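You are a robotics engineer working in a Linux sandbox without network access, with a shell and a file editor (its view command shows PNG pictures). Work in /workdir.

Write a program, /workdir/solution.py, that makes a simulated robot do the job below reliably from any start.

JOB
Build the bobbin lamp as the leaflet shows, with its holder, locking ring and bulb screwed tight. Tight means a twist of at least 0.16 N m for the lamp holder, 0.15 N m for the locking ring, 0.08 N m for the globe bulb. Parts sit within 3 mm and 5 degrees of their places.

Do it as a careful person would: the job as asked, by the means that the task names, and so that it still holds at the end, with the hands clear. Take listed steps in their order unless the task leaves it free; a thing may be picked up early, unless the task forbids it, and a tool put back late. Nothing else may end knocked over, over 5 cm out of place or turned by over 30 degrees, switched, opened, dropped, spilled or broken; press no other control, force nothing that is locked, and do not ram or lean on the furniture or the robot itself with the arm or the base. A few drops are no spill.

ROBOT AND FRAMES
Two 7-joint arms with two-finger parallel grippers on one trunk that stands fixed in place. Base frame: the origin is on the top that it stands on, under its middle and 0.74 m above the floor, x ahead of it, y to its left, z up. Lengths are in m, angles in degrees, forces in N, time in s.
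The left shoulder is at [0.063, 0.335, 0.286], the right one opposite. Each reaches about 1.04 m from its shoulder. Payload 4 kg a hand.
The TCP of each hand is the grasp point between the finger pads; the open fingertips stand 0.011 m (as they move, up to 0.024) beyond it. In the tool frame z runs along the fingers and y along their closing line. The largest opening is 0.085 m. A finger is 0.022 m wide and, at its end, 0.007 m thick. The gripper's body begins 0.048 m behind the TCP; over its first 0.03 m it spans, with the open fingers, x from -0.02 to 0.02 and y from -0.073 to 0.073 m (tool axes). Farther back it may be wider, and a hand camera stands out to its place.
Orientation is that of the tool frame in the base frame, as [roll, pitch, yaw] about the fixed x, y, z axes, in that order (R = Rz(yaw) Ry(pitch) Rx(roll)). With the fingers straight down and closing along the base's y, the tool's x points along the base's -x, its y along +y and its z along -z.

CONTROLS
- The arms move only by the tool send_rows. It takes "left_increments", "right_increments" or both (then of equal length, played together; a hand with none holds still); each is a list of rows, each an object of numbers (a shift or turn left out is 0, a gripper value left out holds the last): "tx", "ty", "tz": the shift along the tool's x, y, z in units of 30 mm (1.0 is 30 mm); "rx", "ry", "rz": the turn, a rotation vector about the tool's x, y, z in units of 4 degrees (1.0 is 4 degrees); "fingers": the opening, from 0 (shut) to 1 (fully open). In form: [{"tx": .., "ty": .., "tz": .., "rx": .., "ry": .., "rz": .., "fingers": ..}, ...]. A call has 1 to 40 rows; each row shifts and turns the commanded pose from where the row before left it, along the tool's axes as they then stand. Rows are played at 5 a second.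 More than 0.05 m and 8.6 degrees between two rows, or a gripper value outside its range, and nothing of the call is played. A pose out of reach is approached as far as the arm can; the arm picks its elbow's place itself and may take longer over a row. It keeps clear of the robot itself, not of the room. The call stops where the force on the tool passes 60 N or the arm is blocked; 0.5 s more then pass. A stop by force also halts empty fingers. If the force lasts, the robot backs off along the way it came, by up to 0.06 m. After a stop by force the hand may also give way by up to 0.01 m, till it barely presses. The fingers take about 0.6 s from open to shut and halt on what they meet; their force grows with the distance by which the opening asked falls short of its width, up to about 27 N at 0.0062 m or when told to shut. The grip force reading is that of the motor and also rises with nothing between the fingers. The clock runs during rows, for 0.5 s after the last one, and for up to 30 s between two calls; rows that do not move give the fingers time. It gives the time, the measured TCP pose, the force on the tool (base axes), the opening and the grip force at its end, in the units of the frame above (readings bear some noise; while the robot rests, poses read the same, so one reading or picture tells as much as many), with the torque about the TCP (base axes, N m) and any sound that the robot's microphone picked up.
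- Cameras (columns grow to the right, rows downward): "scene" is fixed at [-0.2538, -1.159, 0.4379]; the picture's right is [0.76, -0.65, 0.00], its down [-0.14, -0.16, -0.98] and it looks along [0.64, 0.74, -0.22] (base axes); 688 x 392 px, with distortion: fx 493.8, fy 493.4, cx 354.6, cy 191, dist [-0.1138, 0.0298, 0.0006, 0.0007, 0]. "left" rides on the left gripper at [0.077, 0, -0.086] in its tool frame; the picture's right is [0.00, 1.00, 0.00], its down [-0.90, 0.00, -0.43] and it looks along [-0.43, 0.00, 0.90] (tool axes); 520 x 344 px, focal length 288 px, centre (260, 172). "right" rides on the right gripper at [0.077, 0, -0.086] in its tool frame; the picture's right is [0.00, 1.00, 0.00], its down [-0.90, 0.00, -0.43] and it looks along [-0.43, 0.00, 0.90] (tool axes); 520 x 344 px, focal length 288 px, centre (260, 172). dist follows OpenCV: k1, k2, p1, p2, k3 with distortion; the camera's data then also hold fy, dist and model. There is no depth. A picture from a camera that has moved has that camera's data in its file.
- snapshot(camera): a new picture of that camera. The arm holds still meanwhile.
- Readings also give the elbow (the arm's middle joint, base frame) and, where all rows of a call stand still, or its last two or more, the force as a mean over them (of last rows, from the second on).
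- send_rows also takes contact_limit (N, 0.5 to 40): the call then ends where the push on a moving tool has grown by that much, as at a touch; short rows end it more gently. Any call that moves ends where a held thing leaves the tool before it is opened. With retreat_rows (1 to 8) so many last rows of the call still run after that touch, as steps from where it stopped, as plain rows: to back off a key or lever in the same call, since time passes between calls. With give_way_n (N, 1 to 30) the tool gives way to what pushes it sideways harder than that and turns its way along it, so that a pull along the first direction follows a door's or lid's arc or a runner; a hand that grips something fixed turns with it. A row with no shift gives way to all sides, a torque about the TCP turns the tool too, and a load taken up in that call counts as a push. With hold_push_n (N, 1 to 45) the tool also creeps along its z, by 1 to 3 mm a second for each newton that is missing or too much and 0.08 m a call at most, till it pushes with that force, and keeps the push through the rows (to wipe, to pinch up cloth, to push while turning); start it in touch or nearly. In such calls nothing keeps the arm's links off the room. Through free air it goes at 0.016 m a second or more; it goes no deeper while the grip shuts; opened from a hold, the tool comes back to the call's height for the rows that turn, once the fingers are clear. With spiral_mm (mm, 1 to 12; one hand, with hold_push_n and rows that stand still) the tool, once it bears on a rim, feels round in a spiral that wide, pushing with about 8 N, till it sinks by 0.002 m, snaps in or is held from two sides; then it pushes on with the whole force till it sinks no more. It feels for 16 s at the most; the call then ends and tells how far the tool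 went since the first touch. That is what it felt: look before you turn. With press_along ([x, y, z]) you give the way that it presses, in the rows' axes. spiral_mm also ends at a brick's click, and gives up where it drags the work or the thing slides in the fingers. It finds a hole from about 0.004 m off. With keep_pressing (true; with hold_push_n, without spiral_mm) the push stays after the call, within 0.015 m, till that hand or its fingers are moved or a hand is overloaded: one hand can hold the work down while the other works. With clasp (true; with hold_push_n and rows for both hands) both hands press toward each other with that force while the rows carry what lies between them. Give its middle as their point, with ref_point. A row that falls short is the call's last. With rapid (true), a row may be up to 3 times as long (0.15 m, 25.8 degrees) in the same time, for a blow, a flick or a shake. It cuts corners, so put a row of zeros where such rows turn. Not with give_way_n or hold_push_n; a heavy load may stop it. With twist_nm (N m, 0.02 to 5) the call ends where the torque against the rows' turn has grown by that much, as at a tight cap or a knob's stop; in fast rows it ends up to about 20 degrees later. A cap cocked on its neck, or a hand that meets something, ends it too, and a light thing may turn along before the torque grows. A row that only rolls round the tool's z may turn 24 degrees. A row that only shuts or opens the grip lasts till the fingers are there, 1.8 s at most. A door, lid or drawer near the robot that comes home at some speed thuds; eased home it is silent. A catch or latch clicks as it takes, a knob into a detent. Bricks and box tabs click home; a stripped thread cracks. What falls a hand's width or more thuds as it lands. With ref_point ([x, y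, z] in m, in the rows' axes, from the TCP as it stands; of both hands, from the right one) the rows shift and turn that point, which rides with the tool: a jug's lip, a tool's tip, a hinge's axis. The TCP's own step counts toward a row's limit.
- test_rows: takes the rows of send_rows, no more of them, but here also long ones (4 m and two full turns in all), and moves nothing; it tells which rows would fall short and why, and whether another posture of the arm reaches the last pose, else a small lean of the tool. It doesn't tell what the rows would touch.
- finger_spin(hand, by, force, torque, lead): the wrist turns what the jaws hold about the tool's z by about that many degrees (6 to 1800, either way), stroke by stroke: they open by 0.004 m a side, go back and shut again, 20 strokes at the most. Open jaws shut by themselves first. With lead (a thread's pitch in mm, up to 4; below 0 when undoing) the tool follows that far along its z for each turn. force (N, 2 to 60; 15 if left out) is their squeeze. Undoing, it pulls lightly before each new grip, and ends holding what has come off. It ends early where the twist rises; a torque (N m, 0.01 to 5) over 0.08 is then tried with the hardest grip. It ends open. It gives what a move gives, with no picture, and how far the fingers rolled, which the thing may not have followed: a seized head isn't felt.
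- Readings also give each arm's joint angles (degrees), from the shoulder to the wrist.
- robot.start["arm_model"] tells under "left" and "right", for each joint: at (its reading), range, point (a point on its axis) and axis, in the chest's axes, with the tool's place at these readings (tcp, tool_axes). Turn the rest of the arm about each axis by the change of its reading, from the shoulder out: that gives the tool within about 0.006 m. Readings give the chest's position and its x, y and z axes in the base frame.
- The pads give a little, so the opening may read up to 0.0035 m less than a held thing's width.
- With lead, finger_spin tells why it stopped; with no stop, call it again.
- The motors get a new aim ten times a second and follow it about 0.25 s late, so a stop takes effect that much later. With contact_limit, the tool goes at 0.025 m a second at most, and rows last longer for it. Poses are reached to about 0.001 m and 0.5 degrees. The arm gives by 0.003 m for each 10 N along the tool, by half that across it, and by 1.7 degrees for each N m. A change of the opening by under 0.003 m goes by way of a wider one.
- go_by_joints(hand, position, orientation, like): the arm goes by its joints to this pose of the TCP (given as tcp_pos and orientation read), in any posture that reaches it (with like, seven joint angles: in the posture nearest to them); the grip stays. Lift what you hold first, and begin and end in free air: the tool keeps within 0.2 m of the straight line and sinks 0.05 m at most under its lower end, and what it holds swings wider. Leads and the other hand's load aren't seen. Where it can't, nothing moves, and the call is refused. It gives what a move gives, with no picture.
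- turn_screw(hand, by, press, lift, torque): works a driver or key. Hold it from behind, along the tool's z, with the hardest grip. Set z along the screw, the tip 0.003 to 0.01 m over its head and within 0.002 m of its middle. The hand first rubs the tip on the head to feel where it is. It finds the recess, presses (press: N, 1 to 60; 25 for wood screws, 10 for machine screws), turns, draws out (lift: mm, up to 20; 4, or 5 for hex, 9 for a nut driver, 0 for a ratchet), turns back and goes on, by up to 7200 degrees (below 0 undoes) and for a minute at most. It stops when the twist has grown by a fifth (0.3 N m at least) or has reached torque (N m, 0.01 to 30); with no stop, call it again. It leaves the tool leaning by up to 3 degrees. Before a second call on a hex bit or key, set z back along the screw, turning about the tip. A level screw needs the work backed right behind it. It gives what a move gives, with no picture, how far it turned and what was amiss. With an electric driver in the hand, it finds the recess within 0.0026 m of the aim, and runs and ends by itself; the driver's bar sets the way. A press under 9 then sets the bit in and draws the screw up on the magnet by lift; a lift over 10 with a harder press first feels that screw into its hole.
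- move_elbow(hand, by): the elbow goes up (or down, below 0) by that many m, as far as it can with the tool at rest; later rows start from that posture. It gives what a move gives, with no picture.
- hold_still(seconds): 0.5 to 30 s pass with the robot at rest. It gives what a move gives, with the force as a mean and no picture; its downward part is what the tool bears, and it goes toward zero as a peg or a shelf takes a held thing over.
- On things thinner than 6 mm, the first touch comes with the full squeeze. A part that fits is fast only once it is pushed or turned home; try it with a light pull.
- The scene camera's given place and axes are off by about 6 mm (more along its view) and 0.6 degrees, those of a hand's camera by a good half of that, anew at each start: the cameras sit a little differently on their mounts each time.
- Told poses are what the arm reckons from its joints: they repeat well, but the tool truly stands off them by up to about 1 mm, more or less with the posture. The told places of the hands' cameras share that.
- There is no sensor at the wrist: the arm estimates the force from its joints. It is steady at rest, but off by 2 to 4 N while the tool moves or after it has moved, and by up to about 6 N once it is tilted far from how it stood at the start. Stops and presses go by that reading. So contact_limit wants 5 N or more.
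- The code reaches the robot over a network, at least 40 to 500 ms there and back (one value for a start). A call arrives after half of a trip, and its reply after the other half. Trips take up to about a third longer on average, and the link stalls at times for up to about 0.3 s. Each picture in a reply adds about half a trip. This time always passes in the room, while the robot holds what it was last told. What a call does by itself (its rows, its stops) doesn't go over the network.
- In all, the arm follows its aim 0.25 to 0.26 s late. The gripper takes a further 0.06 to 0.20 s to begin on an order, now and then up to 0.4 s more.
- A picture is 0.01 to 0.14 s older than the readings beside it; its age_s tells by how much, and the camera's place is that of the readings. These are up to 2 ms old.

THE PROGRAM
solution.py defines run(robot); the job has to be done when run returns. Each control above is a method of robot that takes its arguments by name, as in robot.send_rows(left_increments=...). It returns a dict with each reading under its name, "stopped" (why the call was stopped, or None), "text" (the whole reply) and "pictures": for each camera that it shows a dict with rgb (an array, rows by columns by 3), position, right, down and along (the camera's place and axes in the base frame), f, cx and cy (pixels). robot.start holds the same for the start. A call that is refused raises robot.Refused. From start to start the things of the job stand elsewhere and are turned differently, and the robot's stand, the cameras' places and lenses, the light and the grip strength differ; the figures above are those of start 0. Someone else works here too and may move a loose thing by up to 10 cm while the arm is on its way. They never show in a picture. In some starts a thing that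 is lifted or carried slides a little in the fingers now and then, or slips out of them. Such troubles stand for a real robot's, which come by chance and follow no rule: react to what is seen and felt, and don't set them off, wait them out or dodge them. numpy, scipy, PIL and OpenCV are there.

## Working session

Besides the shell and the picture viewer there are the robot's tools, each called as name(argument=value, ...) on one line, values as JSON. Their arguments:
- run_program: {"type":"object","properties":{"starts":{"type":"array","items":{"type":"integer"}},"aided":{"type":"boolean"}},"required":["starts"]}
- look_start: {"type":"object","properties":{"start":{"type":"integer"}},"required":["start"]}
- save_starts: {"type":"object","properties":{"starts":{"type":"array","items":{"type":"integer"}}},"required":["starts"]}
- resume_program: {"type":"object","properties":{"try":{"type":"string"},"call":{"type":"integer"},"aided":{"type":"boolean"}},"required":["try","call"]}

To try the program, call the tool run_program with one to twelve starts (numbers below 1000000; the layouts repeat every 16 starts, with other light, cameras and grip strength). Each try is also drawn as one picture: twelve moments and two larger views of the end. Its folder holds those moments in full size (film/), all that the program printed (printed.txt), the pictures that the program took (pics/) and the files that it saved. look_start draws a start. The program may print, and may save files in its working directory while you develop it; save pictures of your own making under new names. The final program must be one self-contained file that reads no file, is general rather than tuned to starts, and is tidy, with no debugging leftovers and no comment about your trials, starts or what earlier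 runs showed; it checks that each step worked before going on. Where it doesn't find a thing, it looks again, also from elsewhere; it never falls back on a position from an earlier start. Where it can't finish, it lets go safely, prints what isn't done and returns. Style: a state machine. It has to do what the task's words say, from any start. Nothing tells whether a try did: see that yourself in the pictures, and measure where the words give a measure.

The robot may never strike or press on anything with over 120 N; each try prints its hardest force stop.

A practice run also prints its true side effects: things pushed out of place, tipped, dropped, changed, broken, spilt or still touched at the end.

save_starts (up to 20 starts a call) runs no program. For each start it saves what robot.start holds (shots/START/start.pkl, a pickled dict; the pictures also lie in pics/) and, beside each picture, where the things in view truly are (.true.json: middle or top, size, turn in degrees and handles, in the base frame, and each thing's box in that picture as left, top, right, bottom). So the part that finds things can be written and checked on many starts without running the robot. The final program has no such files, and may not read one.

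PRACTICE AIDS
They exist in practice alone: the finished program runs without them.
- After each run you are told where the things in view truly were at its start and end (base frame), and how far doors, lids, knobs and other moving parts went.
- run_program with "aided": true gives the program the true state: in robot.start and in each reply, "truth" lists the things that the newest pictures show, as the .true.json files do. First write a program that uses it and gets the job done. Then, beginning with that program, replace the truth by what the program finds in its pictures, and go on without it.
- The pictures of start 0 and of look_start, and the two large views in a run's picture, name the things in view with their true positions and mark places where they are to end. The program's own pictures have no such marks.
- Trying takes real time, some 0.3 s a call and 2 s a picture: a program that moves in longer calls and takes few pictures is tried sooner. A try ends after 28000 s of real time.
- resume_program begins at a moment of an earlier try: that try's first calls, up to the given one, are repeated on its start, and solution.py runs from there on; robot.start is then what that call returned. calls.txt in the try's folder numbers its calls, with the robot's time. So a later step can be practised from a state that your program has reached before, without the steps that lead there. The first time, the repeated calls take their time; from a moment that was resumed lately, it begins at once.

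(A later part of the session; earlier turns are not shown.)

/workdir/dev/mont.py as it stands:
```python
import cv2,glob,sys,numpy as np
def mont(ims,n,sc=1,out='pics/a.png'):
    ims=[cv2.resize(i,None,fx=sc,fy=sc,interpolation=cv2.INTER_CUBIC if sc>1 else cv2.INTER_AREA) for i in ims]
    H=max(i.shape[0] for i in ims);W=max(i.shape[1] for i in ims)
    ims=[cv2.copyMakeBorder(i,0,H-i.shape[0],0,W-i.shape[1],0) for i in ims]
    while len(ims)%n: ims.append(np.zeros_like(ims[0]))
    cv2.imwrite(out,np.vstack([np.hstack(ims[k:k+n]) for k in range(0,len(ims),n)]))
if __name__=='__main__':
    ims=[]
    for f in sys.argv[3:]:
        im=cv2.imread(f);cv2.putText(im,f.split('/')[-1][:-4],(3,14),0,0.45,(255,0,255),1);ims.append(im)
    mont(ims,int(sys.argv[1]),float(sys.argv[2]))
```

run_program(starts=[17,25,34,22], aided=true)

```text
start 17: the program ran to its end; ended at 80 s after 47 calls; force stops 0; side effects: none; picture: runs/018_start17/film.png
truly, at the start (base frame, m): wooden bobbin middle [0.21, -0.263, 0.022], turned -176.0 degrees; brass spacer middle [0.45, -0.276, 0.024], turned 0.0 degrees; wooden bobbin middle [0.459, -0.108, 0.022], turned 61.0 degrees; brass spacer middle [0.39, -0.276, 0.024], turned 0.0 degrees; wooden bobbin middle [0.658, -0.341, 0.017], turned 0.0 degrees; brass spacer middle [0.33, -0.276, 0.024], turned 0.0 degrees; wooden bobbin middle [0.561, -0.34, 0.017], turned 18.0 degrees; brass spacer middle [0.27, -0.276, 0.024], turned 0.0 degrees; wooden bobbin middle [0.326, -0.094, 0.022], turned -27.0 degrees; neck collar middle [0.26, -0.362, 0.006], turned 154.0 degrees; leaf shade middle [0.866, -0.072, 0.061], turned -105.0 degrees; lamp holder middle [0.732, -0.344, 0.029], turned 67.0 degrees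; locking ring middle [0.698, -0.082, 0.018], turned -145.0 degrees; globe bulb middle [0.546, -0.254, 0.05], turned -117.0 degrees; lamp plinth middle [0.58, -0.151, 0.103], turned 0.0 degrees; lamp board middle [0.58, -0.181, 0.015], turned 0.0 degrees
truly, at the end (base frame, m): wooden bobbin middle [0.21, -0.263, 0.022], turned -176.0 degrees; brass spacer middle [0.45, -0.276, 0.024], turned 0.0 degrees; wooden bobbin middle [0.459, -0.108, 0.022], turned 61.0 degrees; brass spacer middle [0.39, -0.276, 0.024], turned 0.0 degrees; wooden bobbin middle [0.658, -0.341, 0.017], turned 0.0 degrees; brass spacer middle [0.33, -0.276, 0.024], turned 0.0 degrees; wooden bobbin middle [0.561, -0.34, 0.017], turned 18.0 degrees; brass spacer middle [0.27, -0.276, 0.024], turned 0.0 degrees; wooden bobbin middle [0.326, -0.094, 0.022], turned -27.0 degrees; neck collar middle [0.26, -0.362, 0.006], turned 154.0 degrees; leaf shade middle [0.866, -0.072, 0.061], turned -105.0 degrees; lamp holder middle [0.732, -0.344, 0.029], turned 67.0 degrees; locking ring middle [0.698, -0.082, 0.018], turned -145.0 degrees; globe bulb middle [0.546, -0.254, 0.05], turned -117.0 degrees; lamp plinth middle [0.58, -0.151, 0.103], turned 0.0 degrees; lamp board middle [0.58, -0.181, 0.015], turned 0.0 degrees
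lamp holder [ 0.732 -0.344  0.029] True
wooden bobbin [ 0.658 -0.341  0.017] True
wooden bobbin [ 0.561 -0.34   0.017] True
brass spacer [ 0.45  -0.276  0.024] True
STOP t 71.6 [0.4147 0.1863 0.4589] [-163.6, 17.7, 177.0] F [-1.4, 1.3, -0.1] M [-0.38, 0.04, -0.02] w 0.0853 0.0 q [32, -6, 18, 89, -12, 77, 173] ['the left upper arm leant on something, up to 39 N', 'stopped in row 7 (left hand): the arm was blocked (upper arm on something outside); the commanded pose is now the measured one']
left t 71.6 [0.4147 0.1863 0.4589] [-163.6, 17.7, 177.0] F [-1.4, 1.3, -0.1] M [-0.38, 0.04, -0.02] w 0.0853 0.0 q [32, -6, 18, 89, -12, 77, 173] ['the left upper arm leant on something, up to 39 N', 'stopped in row 7 (left hand): the arm was blocked (upper arm on something outside); the commanded pose is now the measured one']

start 25: the program ran to its end; ended at 74 s after 43 calls; force stops 0; side effects: none; picture: runs/018_start25/film.png
truly, at the start (base frame, m): wooden bobbin middle [0.182, -0.212, 0.022], turned 38.0 degrees; brass spacer middle [0.45, -0.276, 0.024], turned 0.0 degrees; wooden bobbin middle [0.54, -0.022, 0.018], turned -65.0 degrees; brass spacer middle [0.39, -0.276, 0.024], turned 0.0 degrees; wooden bobbin middle [0.604, -0.27, 0.022], turned 154.0 degrees; brass spacer middle [0.33, -0.276, 0.024], turned 0.0 degrees; wooden bobbin middle [0.331, -0.146, 0.022], turned -101.0 degrees; brass spacer middle [0.27, -0.276, 0.024], turned 0.0 degrees; wooden bobbin middle [0.517, -0.249, 0.022], turned -140.0 degrees; neck collar middle [0.6, -0.367, 0.006], turned 68.0 degrees; leaf shade middle [0.973, -0.11, 0.061], turned -107.0 degrees; lamp holder middle [0.701, -0.316, 0.041], turned -19.0 degrees; locking ring middle [0.789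, -0.152, 0.018], turned -74.0 degrees; globe bulb middle [0.737, -0.043, 0.05], turned -7.0 degrees; lamp plinth middle [0.58, -0.151, 0.103], turned 0.0 degrees; lamp leaflet middle [0.58, 0.172, 0.133], turned 6.0 degrees
truly, at the end (base frame, m): wooden bobbin middle [0.182, -0.212, 0.022], turned 38.0 degrees; brass spacer middle [0.45, -0.276, 0.024], turned 0.0 degrees; wooden bobbin middle [0.54, -0.022, 0.018], turned -65.0 degrees; brass spacer middle [0.39, -0.276, 0.024], turned 0.0 degrees; wooden bobbin middle [0.604, -0.27, 0.022], turned 154.0 degrees; brass spacer middle [0.33, -0.276, 0.024], turned 0.0 degrees; wooden bobbin middle [0.331, -0.146, 0.022], turned -101.0 degrees; brass spacer middle [0.27, -0.276, 0.024], turned 0.0 degrees; wooden bobbin middle [0.517, -0.249, 0.022], turned -140.0 degrees; neck collar middle [0.6, -0.367, 0.006], turned 68.0 degrees; leaf shade middle [0.973, -0.11, 0.061], turned -107.0 degrees; lamp holder middle [0.701, -0.316, 0.041], turned -19.0 degrees; locking ring middle [0.789, -0.152, 0.018], turned -74.0 degrees; globe bulb middle [0.737, -0.043, 0.05], turned -7.0 degrees; lamp plinth middle [0.58, -0.151, 0.103], turned 0.0 degrees; lamp board middle [0.58, -0.181, 0.015], turned 0.0 degrees
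lamp holder [ 0.701 -0.316  0.041] True
neck collar [ 0.6   -0.367  0.006] True
brass spacer [ 0.45  -0.276  0.024] True
STOP t 64.8 [0.4192 0.193  0.4567] [-164.1, 17.2, 178.0] F [2.2, -0.7, 0.5] M [0.08, 0.37, -0.06] w 0.0851 0.0 q [36, -6, 23, 89, -11, 77, 172] ['the left upper arm leant on something, up to 128 N', 'hardest press of base, trunk or arm so far: 115 N', 'stopped in row 7 (left hand): the arm was blocked (upper arm on something outside); the commanded pose is now the measured one']
left t 64.8 [0.4192 0.193  0.4567] [-164.1, 17.2, 178.0] F [2.2, -0.7, 0.5] M [0.08, 0.37, -0.06] w 0.0851 0.0 q [36, -6, 23, 89, -11, 77, 172] ['the left upper arm leant on something, up to 128 N', 'hardest press of base, trunk or arm so far: 115 N', 'stopped in row 7 (left hand): the arm was blocked (upper arm on something outside); the commanded pose is now the measured one']

start 34: the program ran to its end; ended at 97 s after 51 calls; force stops 0; side effects: none; picture: runs/018_start34/film.png
truly, at the start (base frame, m): wooden bobbin middle [0.401, -0.36, 0.01], turned -118.0 degrees; brass spacer middle [0.45, -0.276, 0.024], turned 0.0 degrees; wooden bobbin middle [0.267, -0.361, 0.01], turned -143.0 degrees; brass spacer middle [0.39, -0.276, 0.024], turned 0.0 degrees; wooden bobbin middle [0.577, -0.018, 0.016], turned 144.0 degrees; brass spacer middle [0.33, -0.276, 0.024], turned 0.0 degrees; wooden bobbin middle [0.509, -0.294, 0.022], turned -142.0 degrees; brass spacer middle [0.27, -0.276, 0.024], turned 0.0 degrees; wooden bobbin middle [0.195, -0.319, 0.022], turned 120.0 degrees; neck collar middle [0.252, -0.2, 0.018], turned -120.0 degrees; leaf shade middle [0.972, -0.144, 0.061], turned -110.0 degrees; lamp holder middle [0.645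, -0.052, 0.041], turned 178.0 degrees; locking ring middle [0.603, -0.337, 0.016], turned 22.0 degrees; globe bulb middle [0.756, -0.363, 0.038], turned 67.0 degrees; lamp plinth middle [0.58, -0.151, 0.103], turned 0.0 degrees; lamp leaflet middle [0.532, 0.193, 0.133], turned -6.0 degrees
truly, at the end (base frame, m): wooden bobbin middle [0.401, -0.36, 0.01], turned -118.0 degrees; brass spacer middle [0.45, -0.276, 0.024], turned 0.0 degrees; wooden bobbin middle [0.267, -0.361, 0.01], turned -143.0 degrees; brass spacer middle [0.39, -0.276, 0.024], turned 0.0 degrees; wooden bobbin middle [0.577, -0.018, 0.016], turned 144.0 degrees; brass spacer middle [0.33, -0.276, 0.024], turned 0.0 degrees; wooden bobbin middle [0.509, -0.294, 0.022], turned -142.0 degrees; brass spacer middle [0.27, -0.276, 0.024], turned 0.0 degrees; wooden bobbin middle [0.195, -0.319, 0.022], turned 120.0 degrees; neck collar middle [0.252, -0.2, 0.018], turned -120.0 degrees; leaf shade middle [0.972, -0.144, 0.061], turned -110.0 degrees; lamp holder middle [0.645, -0.052, 0.041], turned 178.0 degrees; locking ring middle [0.603, -0.337, 0.016], turned 22.0 degrees; globe bulb middle [0.756, -0.363, 0.038], turned 67.0 degrees; lamp plinth middle [0.58, -0.151, 0.103], turned 0.0 degrees; lamp board middle [0.58, -0.181, 0.015], turned 0.0 degrees
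globe bulb [ 0.756 -0.363  0.038] True
locking ring [ 0.603 -0.337  0.016] True
wooden bobbin [ 0.509 -0.294  0.022] True
brass spacer [ 0.45  -0.276  0.024] True
wooden bobbin [ 0.401 -0.36   0.01 ] True
STOP t 83.8 [0.4131 0.1874 0.4595] [-163.8, 17.2, 177.2] F [-0.3, 0.5, -0.5] M [-0.09, -0.05, 0.07] w 0.0852 0.0 q [32, -6, 19, 89, -11, 78, 172] ['the left upper arm leant on something, up to 24 N', 'stopped in row 7 (left hand): the arm was blocked (upper arm on something outside); the commanded pose is now the measured one']
left t 83.8 [0.4131 0.1874 0.4595] [-163.8, 17.2, 177.2] F [-0.3, 0.5, -0.5] M [-0.09, -0.05, 0.07] w 0.0852 0.0 q [32, -6, 19, 89, -11, 78, 172] ['the left upper arm leant on something, up to 24 N', 'stopped in row 7 (left hand): the arm was blocked (upper arm on something outside); the commanded pose is now the measured one']

start 22: the program ran to its end; ended at 76 s after 43 calls; force stops 0; side effects: none; picture: runs/018_start22/film.png
truly, at the start (base frame, m): wooden bobbin middle [0.187, -0.244, 0.022], turned 160.0 degrees; brass spacer middle [0.45, -0.276, 0.024], turned 0.0 degrees; wooden bobbin middle [0.372, -0.074, 0.022], turned -98.0 degrees; brass spacer middle [0.39, -0.276, 0.024], turned 0.0 degrees; wooden bobbin middle [0.464, -0.208, 0.022], turned -27.0 degrees; brass spacer middle [0.33, -0.276, 0.024], turned 0.0 degrees; wooden bobbin middle [0.469, -0.111, 0.022], turned 108.0 degrees; brass spacer middle [0.27, -0.276, 0.024], turned 0.0 degrees; wooden bobbin middle [0.367, -0.172, 0.022], turned -175.0 degrees; neck collar middle [0.249, -0.235, 0.018], turned 83.0 degrees; leaf shade middle [0.9, -0.241, 0.061], turned 117.0 degrees; lamp holder middle [0.602, -0.365, 0.029], turned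 -180.0 degrees; locking ring middle [0.682, -0.027, 0.016], turned 150.0 degrees; globe bulb middle [0.528, -0.317, 0.05], turned 179.0 degrees; lamp leaflet middle [0.653, 0.147, 0.133], turned 0.0 degrees; lamp plinth middle [0.58, -0.151, 0.103], turned 0.0 degrees
truly, at the end (base frame, m): wooden bobbin middle [0.187, -0.244, 0.022], turned 160.0 degrees; brass spacer middle [0.45, -0.276, 0.024], turned 0.0 degrees; wooden bobbin middle [0.372, -0.074, 0.022], turned -98.0 degrees; brass spacer middle [0.39, -0.276, 0.024], turned 0.0 degrees; wooden bobbin middle [0.464, -0.208, 0.022], turned -27.0 degrees; brass spacer middle [0.33, -0.276, 0.024], turned 0.0 degrees; wooden bobbin middle [0.469, -0.111, 0.022], turned 108.0 degrees; brass spacer middle [0.27, -0.276, 0.024], turned 0.0 degrees; wooden bobbin middle [0.367, -0.172, 0.022], turned -175.0 degrees; neck collar middle [0.249, -0.235, 0.018], turned 83.0 degrees; leaf shade middle [0.9, -0.241, 0.061], turned 117.0 degrees; lamp holder middle [0.602, -0.365, 0.029], turned -180.0 degrees; locking ring middle [0.682, -0.027, 0.016], turned 150.0 degrees; globe bulb middle [0.528, -0.317, 0.05], turned 179.0 degrees; lamp plinth middle [0.58, -0.151, 0.103], turned 0.0 degrees; lamp board middle [0.58, -0.181, 0.015], turned 0.0 degrees
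lamp holder [ 0.602 -0.365  0.029] True
globe bulb [ 0.528 -0.317  0.05 ] True
brass spacer [ 0.45  -0.276  0.024] True
STOP t 65.2 [0.4144 0.1861 0.459 ] [-163.2, 18.0, 176.3] F [2.1, -2.4, 1.6] M [0.47, 0.29, -0.04] w 0.0853 0.1 q [30, -6, 18, 89, -12, 77, 174] ['the left upper arm leant on something, up to 32 N', 'stopped in row 7 (left hand): the arm was blocked (upper arm on something outside); the commanded pose is now the measured one']
left t 65.2 [0.4144 0.1861 0.459 ] [-163.2, 18.0, 176.3] F [2.1, -2.4, 1.6] M [0.47, 0.29, -0.04] w 0.0853 0.1 q [30, -6, 18, 89, -12, 77, 174] ['the left upper arm leant on something, up to 32 N', 'stopped in row 7 (left hand): the arm was blocked (upper arm on something outside); the commanded pose is now the measured one']
```

```bash
cd /workdir && python - <<'E'
import pickle,cv2,sys
sys.path.insert(0,'dev')
from mont import mont
ims=[]
for s in (17,25,34,22):
    d=pickle.load(open(f'runs/018_start{s}/data.pkl','rb'))
    for k,e in enumerate(d):
        if k>=7 and not e['tag'].startswith('hand'):
            im=e['pic']['rgb'][...,::-1][72:272,160:360].copy();cv2.putText(im,f'{s} {k}',(2,12),0,0.4,(255,0,255));ims.append(im)
mont(ims,5,2,'pics/a.png')
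E
```

```text
(no output)
```

View /workdir/pics/a.png

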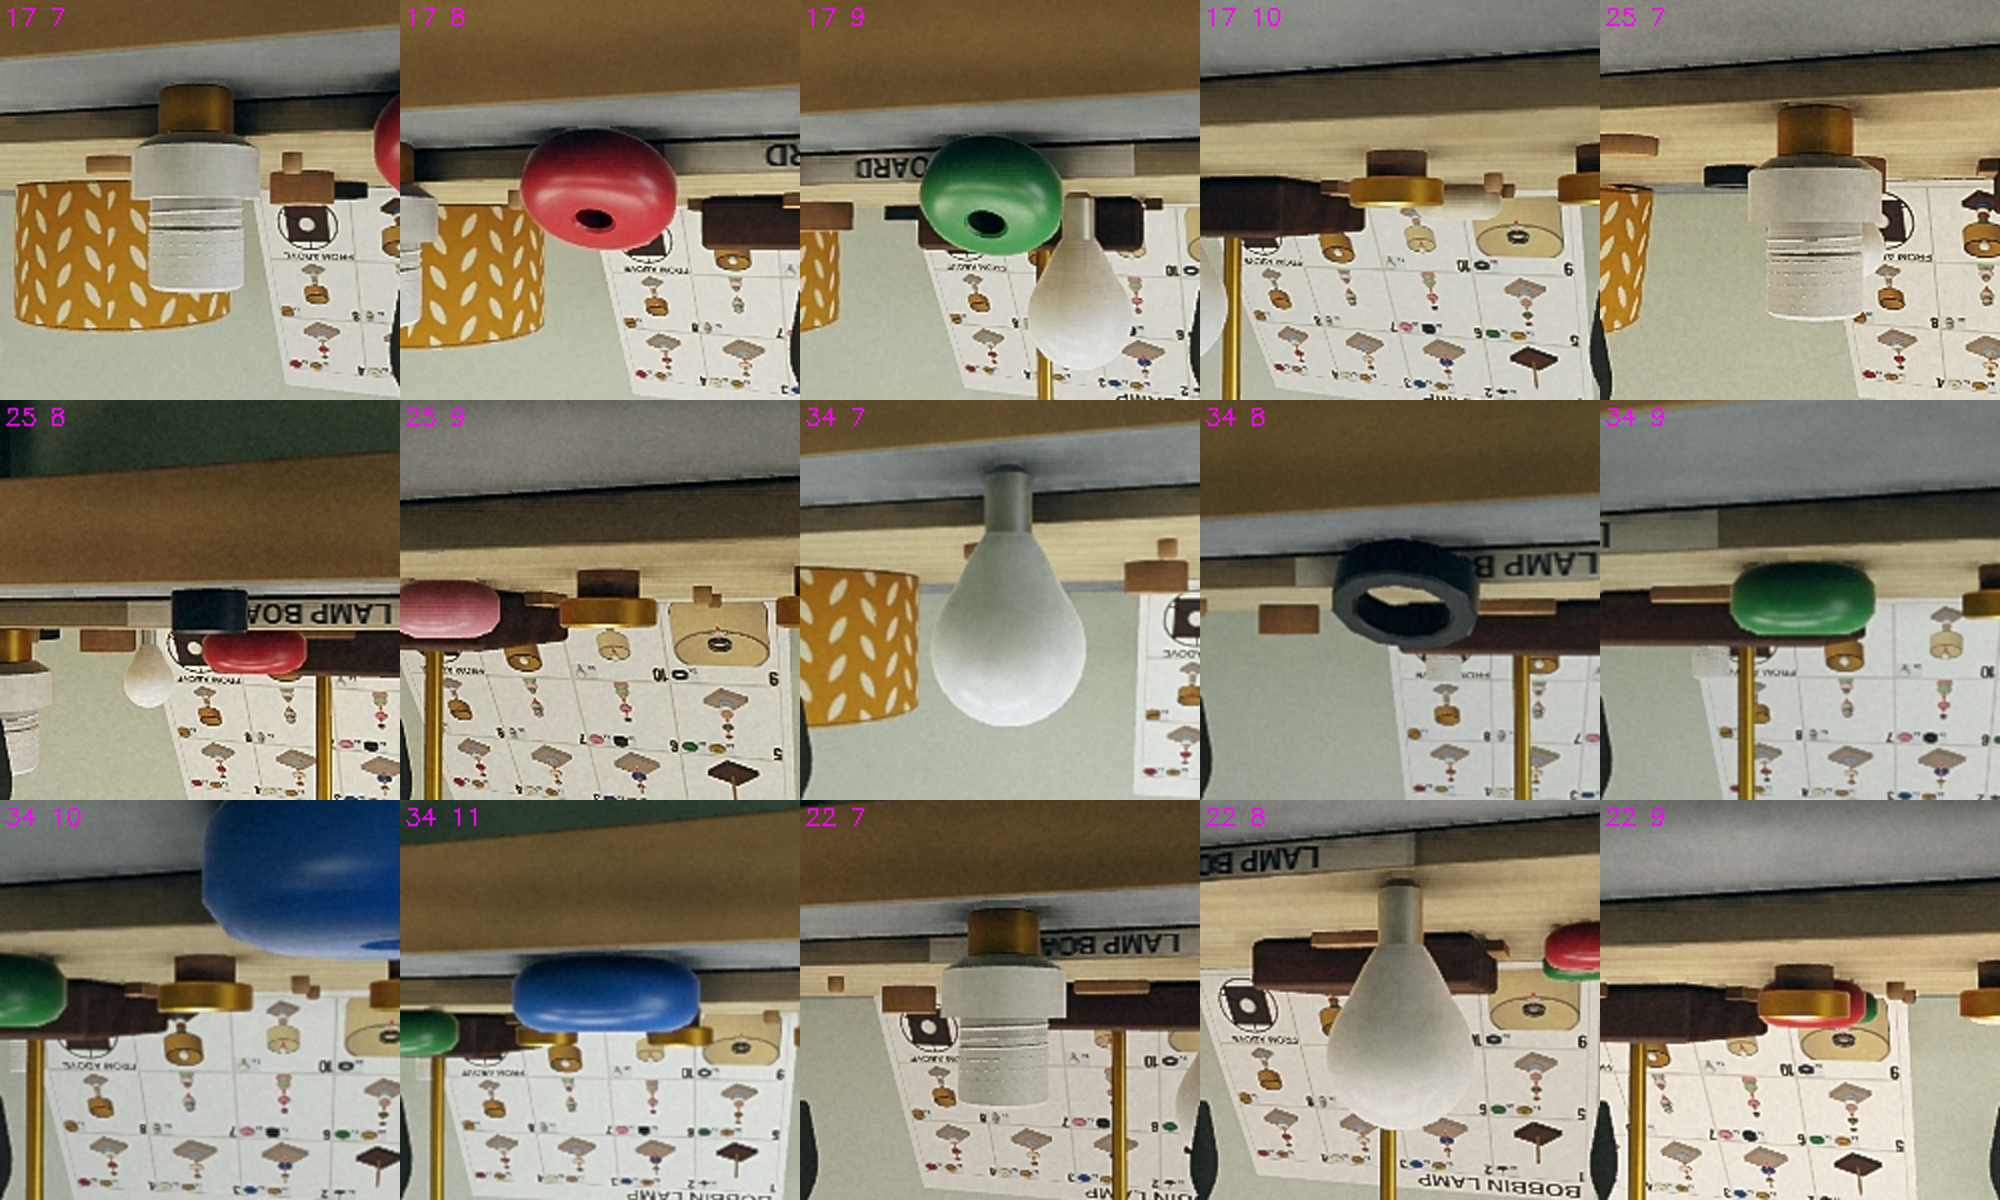

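```bash
cd /workdir && python - <<'E'
import pickle,cv2,sys,numpy as np
sys.path.insert(0,'dev')
from mont import mont
def side(s,k,W=30,H=42,sc=10):
    e=pickle.load(open(f'runs/018_start{s}/data.pkl','rb'))[k];p=e['pic']
    C=p['position'];tgt=C+0.17*p['along']
    u=p['right'];up=np.array([0,0,1.])
    a,b=np.meshgrid(np.arange(-W,W,1/sc),np.arange(H,-H,-1/sc))
    P=tgt+a[...,None]*u/1000+b[...,None]*up/1000-C
    z=P@p['along'];x=288*(P@p['right'])/z+260;y=288*(P@p['down'])/z+172
    im=cv2.remap(p['rgb'][...,::-1],x.astype('f4'),y.astype('f4'),cv2.INTER_CUBIC)
    for m in range(-40,41,5):
        if abs(m)<W: cv2.line(im,((m+W)*sc,0),((m+W)*sc,12 if m%10 else 25),(0,0,255),1)
        if abs(m)<H: cv2.line(im,(0,(H-m)*sc),(12 if m%10 else 25,(H-m)*sc),(0,0,255),1)
    return im
mont([side(17,7),side(34,7),np.vstack([side(34,11,H=14),side(34,9,H=14),side(17,10,H=14)])],3,1,'pics/a.png')
E
```

```text
(no output)
```

View /workdir/pics/a.png

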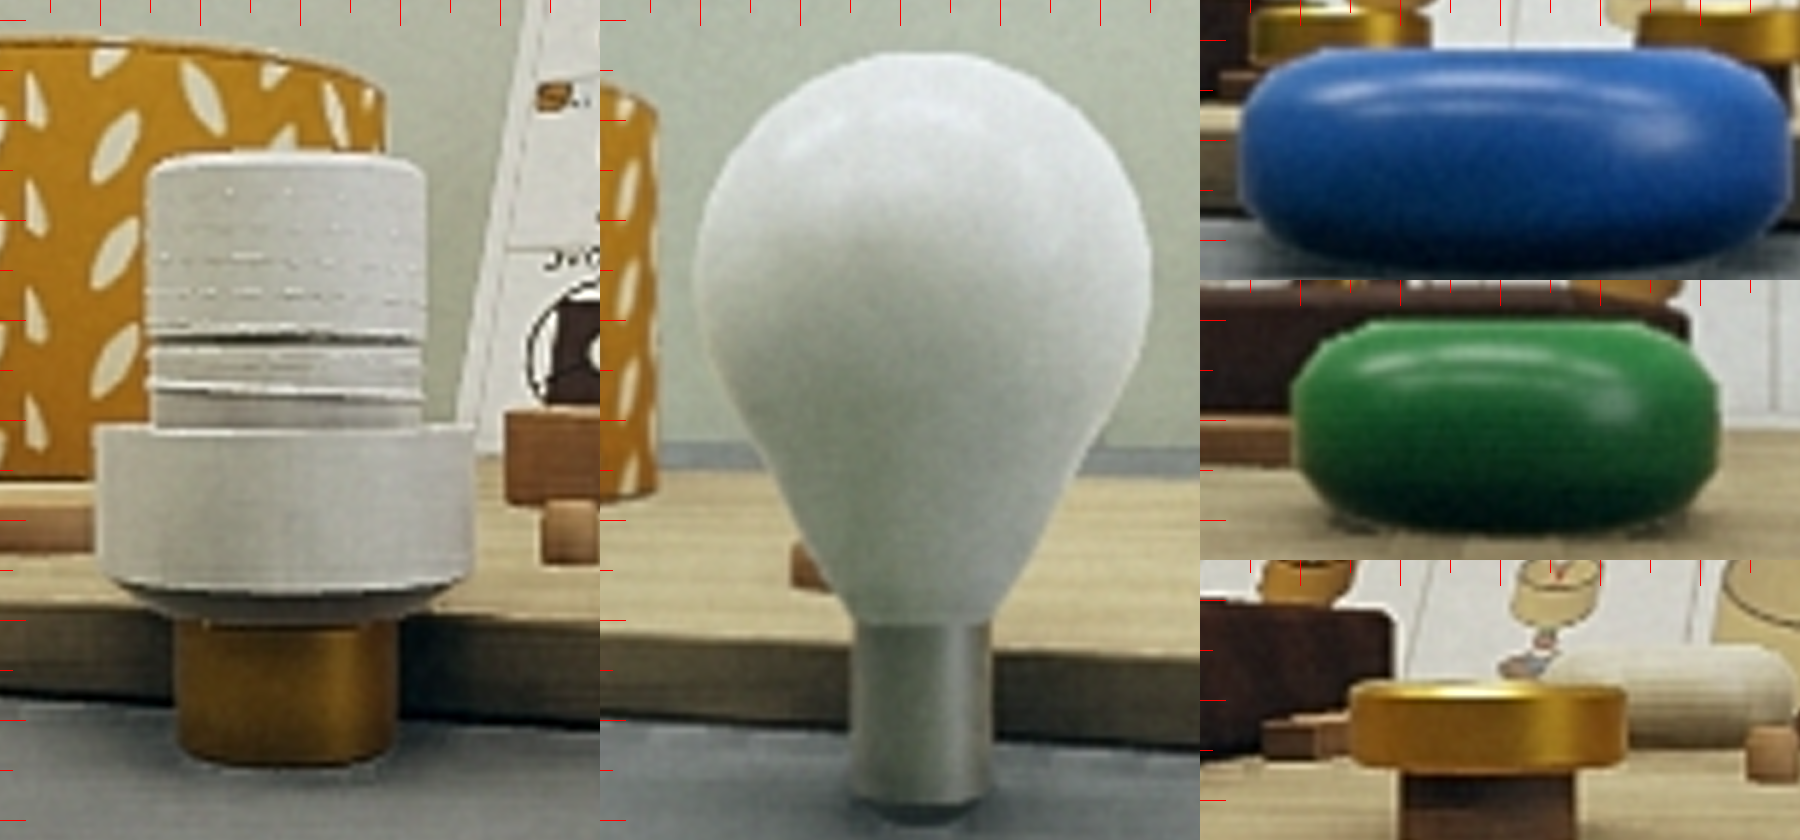

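```bash
cd /workdir
python - <<'E'
import pickle,cv2,sys
sys.path.insert(0,'dev')
from mont import mont
ims=[]
for s in (17,):
    d=pickle.load(open(f'runs/018_start{s}/data.pkl','rb'))
    for k,e in enumerate(d):
        if e['tag'].startswith('hand'):
            im=e['pic']['rgb'][...,::-1].copy();ims.append(im)
mont(ims,3,1,'pics/a.png')
E
```

```text
(no output)
```

View /workdir/pics/a.png

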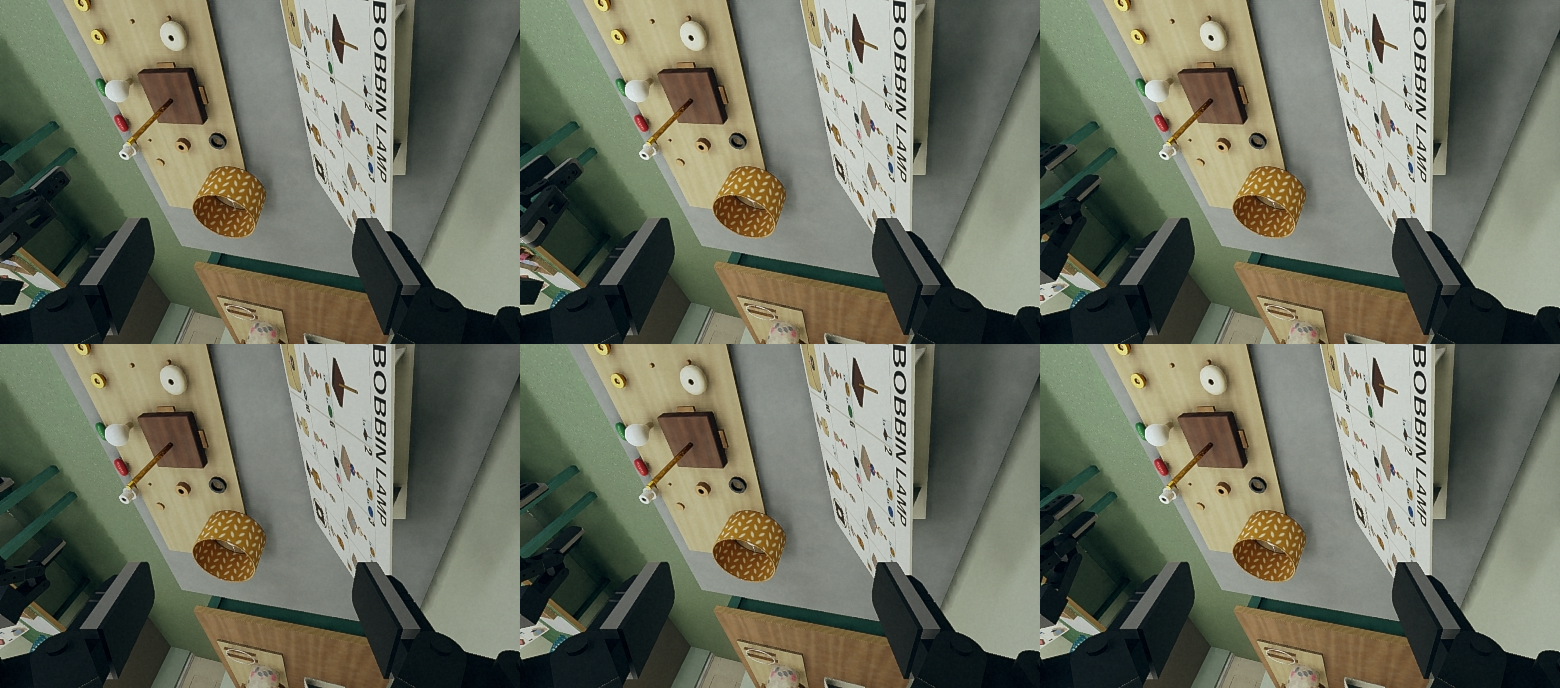

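```bash
cd /workdir && ls runs/018_start17/film | head -20; python - <<'E'
import cv2,sys,glob
sys.path.insert(0,'dev')
from mont import mont
fs=sorted(glob.glob('runs/018_start17/film/*.png'))
print(cv2.imread(fs[0]).shape)
mont([cv2.imread(f) for f in fs[1:5]+fs[9:11]],3,1,'pics/a.png')
E
```

```text
00_0s.png
01_11s.png
02_20s.png
03_28s.png
04_33s.png
05_42s.png
06_52s.png
07_58s.png
08_64s.png
09_70s.png
10_76s.png
11_80s.png
(400, 640, 3)
```

View /workdir/pics/a.png

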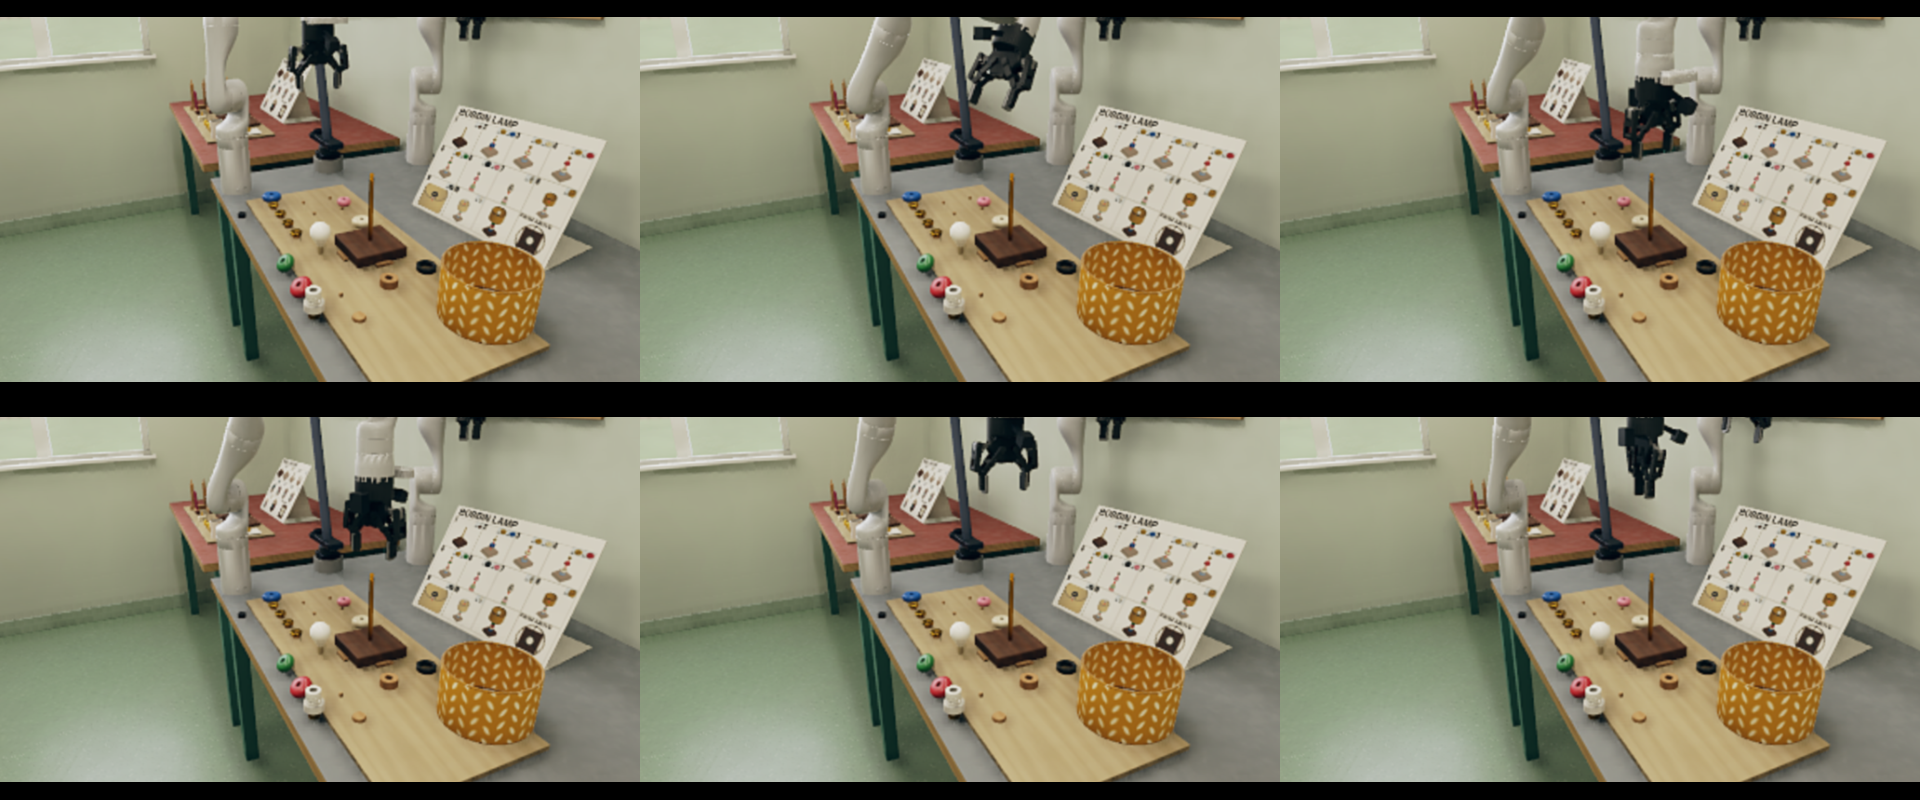

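```bash
cd /workdir && mkdir -p dev/src && cat > dev/data.py <<'E'
import pickle,glob,numpy as np
def sets():
    out={}
    for f in sorted(glob.glob('/workdir/runs/01[78]_start*/data.pkl')):
        k=f.split('/')[-2]
        out[k]=pickle.load(open(f,'rb'))
    return out
NAME={0.052:'blue',0.048:'cream',0.044:'red',0.041:'green',0.037:'pink'}
def kind(t):
    n=t['name']
    if 'bobbin' in n: return NAME[t['size'][0]]
    return {'brass spacer':'spacer','neck collar':'collar','leaf shade':'shade','lamp holder':'holder','locking ring':'ring','globe bulb':'bulb'}.get(n,n)
E
python - <<'E'
import sys;sys.path.insert(0,'dev')
from data import *
import cv2
np.set_printoptions(precision=2,suppress=True,linewidth=200)
def proj(p,P):
    d=np.array(P)-p['position'];z=d@p['along'];return np.stack([288*(d@p['right'])/z+260,288*(d@p['down'])/z+172],-1)
def med(p,P):
    uv=np.round(proj(p,P)).astype(int);ok=(uv[:,0]>0)&(uv[:,0]<519)&(uv[:,1]>0)&(uv[:,1]<215)
    if ok.sum()<10: return None
    return np.median(p['rgb'][uv[ok,1],uv[ok,0]],0)
g=np.random.default_rng(0)
B=np.c_[g.uniform(.2,.96,4000),g.uniform(-.32,-.04,4000),np.full(4000,.012)]
T=np.c_[g.uniform(.15,1.1,4000),np.r_[g.uniform(-.02,.04,3000),g.uniform(-.38,-.34,1000)],np.zeros(4000)]
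for k,d in sets().items():
    if k.startswith('018') and '34' not in k: continue
    for i in (0,1,2,5):
        e=d[i];b=med(e['pic'],B);t=med(e['pic'],T)
        print(k,e['tag'],b,b/b[1],t,t/t[1],round(t[1]/b[1],2))
E
```

```text
017_start16 s0 [166. 150. 111.] [1.11 1.   0.74] [124. 126. 121.] [0.98 1.   0.96] 0.84
017_start16 s1 [181. 162. 119.] [1.12 1.   0.73] [137. 140. 133.] [0.98 1.   0.95] 0.86
017_start16 s2 [185. 167. 124.] [1.11 1.   0.74] [147. 128. 114.] [1.15 1.   0.89] 0.77
017_start16 rod200 [168. 150. 110.] [1.12 1.   0.73] [138. 139. 134.] [0.99 1.   0.96] 0.93
017_start17 s0 [181. 166. 124.] [1.09 1.   0.75] [138. 140. 133.] [0.99 1.   0.95] 0.84
017_start17 s1 [183. 165. 121.] [1.11 1.   0.73] [144. 144. 136.] [1.   1.   0.94] 0.87
017_start17 s2 [193. 177. 132.] [1.09 1.   0.75] [151. 129. 115.] [1.17 1.   0.89] 0.73
017_start17 rod200 [183. 164. 121.] [1.12 1.   0.74] [147. 148. 140.] [0.99 1.   0.95] 0.9
017_start18 s0 [162. 145. 109.] [1.12 1.   0.75] [121. 122. 119.] [0.99 1.   0.98] 0.84
017_start18 s1 [170.  151.  114.5] [1.13 1.   0.76] [129. 129. 125.] [1.   1.   0.97] 0.85
017_start18 s2 [167. 149. 112.] [1.12 1.   0.75] [119. 120. 117.] [0.99 1.   0.97] 0.81
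017_start18 rod200 [180. 159. 121.] [1.13 1.   0.76] [142. 142. 138.] [1.   1.   0.97] 0.89
017_start19 s0 [157. 143. 105.] [1.1  1.   0.73] [119. 122. 116.] [0.98 1.   0.95] 0.85
017_start19 s1 [169. 153. 113.] [1.1  1.   0.74] [122. 125. 118.] [0.98 1.   0.94] 0.82
017_start19 s2 [152. 134.  97.] [1.13 1.   0.72] [120. 123. 116.] [0.98 1.   0.94] 0.92
017_start19 rod200 [161. 145. 107.] [1.11 1.   0.74] [121. 123. 116.] [0.98 1.   0.94] 0.85
017_start22 s0 [191.  168.5 127. ] [1.13 1.   0.75] [146. 146. 140.] [1.   1.   0.96] 0.87
017_start22 s1 [189. 164. 123.] [1.15 1.   0.75] [144. 143. 137.] [1.01 1.   0.96] 0.87
017_start22 s2 [183. 158. 116.] [1.16 1.   0.73] [146. 145. 139.] [1.01 1.   0.96] 0.92
017_start22 rod200 [182. 157. 116.] [1.16 1.   0.74] [146. 145. 140.] [1.01 1.   0.97] 0.92
017_start23 s0 [219. 194. 143.] [1.13 1.   0.74] [166. 166. 157.] [1.   1.   0.95] 0.86
017_start23 s1 [221. 193. 140.] [1.15 1.   0.73] [171. 170. 160.] [1.01 1.   0.94] 0.88
017_start23 s2 [214. 186. 133.] [1.15 1.   0.72] [166. 166. 156.] [1.   1.   0.94] 0.89
017_start23 rod200 [181.  157.5 113. ] [1.15 1.   0.72] [149. 149. 142.] [1.   1.   0.95] 0.95
017_start25 s0 [179. 159. 115.] [1.13 1.   0.72] [135. 134. 124.] [1.01 1.   0.93] 0.84
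017_start25 s1 [160. 139.  99.] [1.15 1.   0.71] [124. 122. 112.] [1.02 1.   0.92] 0.88
017_start25 s2 [188.  166.  118.5] [1.13 1.   0.71] [140. 135. 123.] [1.04 1.   0.91] 0.81
017_start25 rod200 [160. 136.  96.] [1.18 1.   0.71] [131. 129. 119.] [1.02 1.   0.92] 0.95
017_start29 s0 [194. 168. 123.] [1.15 1.   0.73] [146. 142. 133.] [1.03 1.   0.94] 0.85
017_start29 s1 [192. 164. 120.] [1.17 1.   0.73] [149. 144. 135.] [1.03 1.   0.94] 0.88
017_start29 s2 [181. 153. 111.] [1.18 1.   0.73] [143. 138. 129.] [1.04 1.   0.93] 0.9
017_start29 rod200 [176. 149. 108.] [1.18 1.   0.72] [142. 138. 130.] [1.03 1.   0.94] 0.93
018_start34 s0 [175. 162. 125.] [1.08 1.   0.77] [125. 130. 129.] [0.96 1.   0.99] 0.8
018_start34 s1 [170. 156. 119.] [1.09 1.   0.76] [126. 130. 128.] [0.97 1.   0.98] 0.83
018_start34 s2 [176. 161. 122.] [1.09 1.   0.76] [126. 131. 128.] [0.96 1.   0.98] 0.81
018_start34 rod200 [155. 141. 107.] [1.1  1.   0.76] [119. 123. 121.] [0.97 1.   0.98] 0.87
```

```bash
cd /workdir && cat > dev/src/a_core.py <<'E'
"""Builds the bobbin lamp with the right arm, guided by the camera on its hand."""
from dataclasses import dataclass, field

import cv2
import numpy as np
from scipy.spatial.transform import Rotation

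MM = 0.001
UP = np.array([0.0, 0.0, 1.0])


# ---------------------------------------------------------------- geometry

def unit(vector):
    return np.asarray(vector, float) / np.linalg.norm(vector)


def wrap(degrees):
    return (degrees + 180) % 360 - 180


def angle(a, b):
    return np.degrees(np.arccos(np.clip(unit(a) @ unit(b), -1, 1)))


def turn(vector):
    """The matrix of a rotation vector in radians."""
    return cv2.Rodrigues(np.asarray(vector, float))[0]


def about_y(degrees):
    return turn([0, np.radians(degrees), 0])


def about_z(degrees):
    return turn([0, 0, np.radians(degrees)])


def swing(a, b):
    """The smallest rotation that takes direction a to direction b."""
    pivot = np.cross(a, b)
    if np.linalg.norm(pivot) < 1e-9:
        pivot = np.cross(a, [0.6, 0.8, 0])
    return turn(unit(pivot) * np.radians(angle(a, b)))


def circle(radius, z=0.0, count=48):
    phi = np.arange(count) * 2 * np.pi / count
    return np.column_stack([radius * np.cos(phi), radius * np.sin(phi), np.full(count, z)])


def box_corners(low, high):
    return np.stack(np.meshgrid(*zip(low, high)), -1).reshape(-1, 3).astype(float)


@dataclass
class Pose:
    """A place and the three axes (as columns) of a frame."""
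    place: np.ndarray
    axes: np.ndarray = field(default_factory=lambda: np.eye(3))

    @property
    def z(self):
        return self.axes[:, 2]

    def of(self, points):
        return np.asarray(points) @ self.axes.T + self.place

    def inverse(self):
        return Pose(-self.place @ self.axes, self.axes.T)

    def __mul__(self, other):
        return Pose(self.of(other.place), self.axes @ other.axes)

    def shifted(self, shift):
        return Pose(self.place + shift, self.axes)

    def nudged(self, step):
        """Shifted by step[:3] and turned about its own place by step[3:]."""
        return Pose(self.place + step[:3], turn(step[3:]) @ self.axes)
E
cat > dev/src/b_kit.py <<'E'


# ---------------------------------------------------------------- the kit

class Shape:
    """A solid of revolution about z, as convex pieces of (radius, z) in mm.

    Its bores are (radius, z, facing): a hole's rim in the end that faces up (1) or down (-1).
    """

    def __init__(self, pieces, bores=()):
        self.pieces = [np.vstack([circle(r * MM, z * MM) for r, z in piece]) for piece in pieces]
        self.bores = [(r * MM, z * MM, facing) for r, z, facing in bores]
        self.points = np.vstack(self.pieces)
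        self.radius = self.points[:, 0].max()
        self.bottom, self.top = self.points[:, 2].min(), self.points[:, 2].max()


def washer(half_profile, bore):
    top = max(z for _, z in half_profile)
    profile = half_profile + [(r, -z) for r, z in half_profile]
    return Shape([profile], [(bore, top, 1), (bore, -top, -1)])


def bobbin(radius):
    return washer([(radius, 3.3), (radius - 2.8, 7.7), (radius - 7.5, 10)], 5.9)


GLOBE = [(22.5 * np.cos(a), 22.5 * np.sin(a)) for a in np.radians(np.arange(-30, 90, 10))]
SHAPES = {
    "blue": bobbin(27), "cream": bobbin(25), "red": bobbin(23), "green": bobbin(21), "pink": bobbin(19),
    "spacer": washer([(14, 3.2), (13.2, 4)], 5.7),
    "collar": washer([(11, 5.2), (10.2, 6)], 5.7),
    "ring": washer([(21, 5), (20, 6)], 14.3),
    "holder": Shape([[(14, 3), (14, 28), (13, 29)], [(11, -16), (19, -12), (19, 3)], [(10, -29), (11, -28), (11, -16)]],
                    [(7.6, 29, 1)]),
    "bulb": Shape([GLOBE + [(7.2, -33.5)], [(7, -33.5), (7, -51), (5.5, -52.5)]]),
    "shade": Shape([[(85, -50.5), (85, 50.5)]]),
}
BOARD_SIZE = np.array([0.8, 0.3, 0.012])
PLINTH_WIDTH, PLINTH_TOP = 0.12, 0.040
ROD_RADIUS, ROD_TOP = 0.005, 0.194
E
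cat > dev/src/c_view.py <<'E'


# ---------------------------------------------------------------- seeing

class View:
    """A picture of the hand's camera, with the camera's pose."""

    def __init__(self, picture, hand, opening):
        axes = np.column_stack([picture["right"], picture["down"], picture["along"]])
        self.told = Pose(np.array(picture["position"], float), Rotation.from_matrix(axes).as_matrix())
        self.camera = self.told
        self.hand, self.opening = hand, opening
        self.focal, self.middle = picture["f"], np.array([picture["cx"], picture["cy"]]) - 0.5
        self.rgb = cv2.GaussianBlur(np.asarray(picture["rgb"], np.float32), (0, 0), 0.7)
        self.size = np.array(self.rgb.shape[1::-1])

    def project(self, points, camera=None):
        camera = camera or self.camera
        local = (np.asarray(points) - camera.place) @ camera.axes
        return self.middle + self.focal * local[..., :2] / np.maximum(local[..., 2:], 0.01)

    def ground(self, pixels, height):
        """Where the rays of these pixels meet a level plane."""
        flat = (np.asarray(pixels, float) - self.middle) / self.focal
        rays = np.concatenate([flat, np.ones_like(flat[..., :1])], -1) @ self.camera.axes.T
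        return self.camera.place + rays * (height - self.camera.place[2]) / np.minimum(rays[..., 2:], -0.02)

    def sample(self, image, pixels):
        pixels = np.asarray(pixels, np.float32)
        return cv2.remap(image, pixels[..., 0], pixels[..., 1], cv2.INTER_LINEAR, borderMode=cv2.BORDER_REPLICATE)
E
cat dev/src/a_core.py dev/src/b_kit.py dev/src/c_view.py > dev/lamp.py && python - <<'E'
import sys;sys.path.insert(0,'dev')
from data import *
from lamp import *
import matplotlib
E
```

```text
Traceback (most recent call last):
  File "<stdin>", line 4, in <module>
ModuleNotFoundError: No module named 'matplotlib'
```

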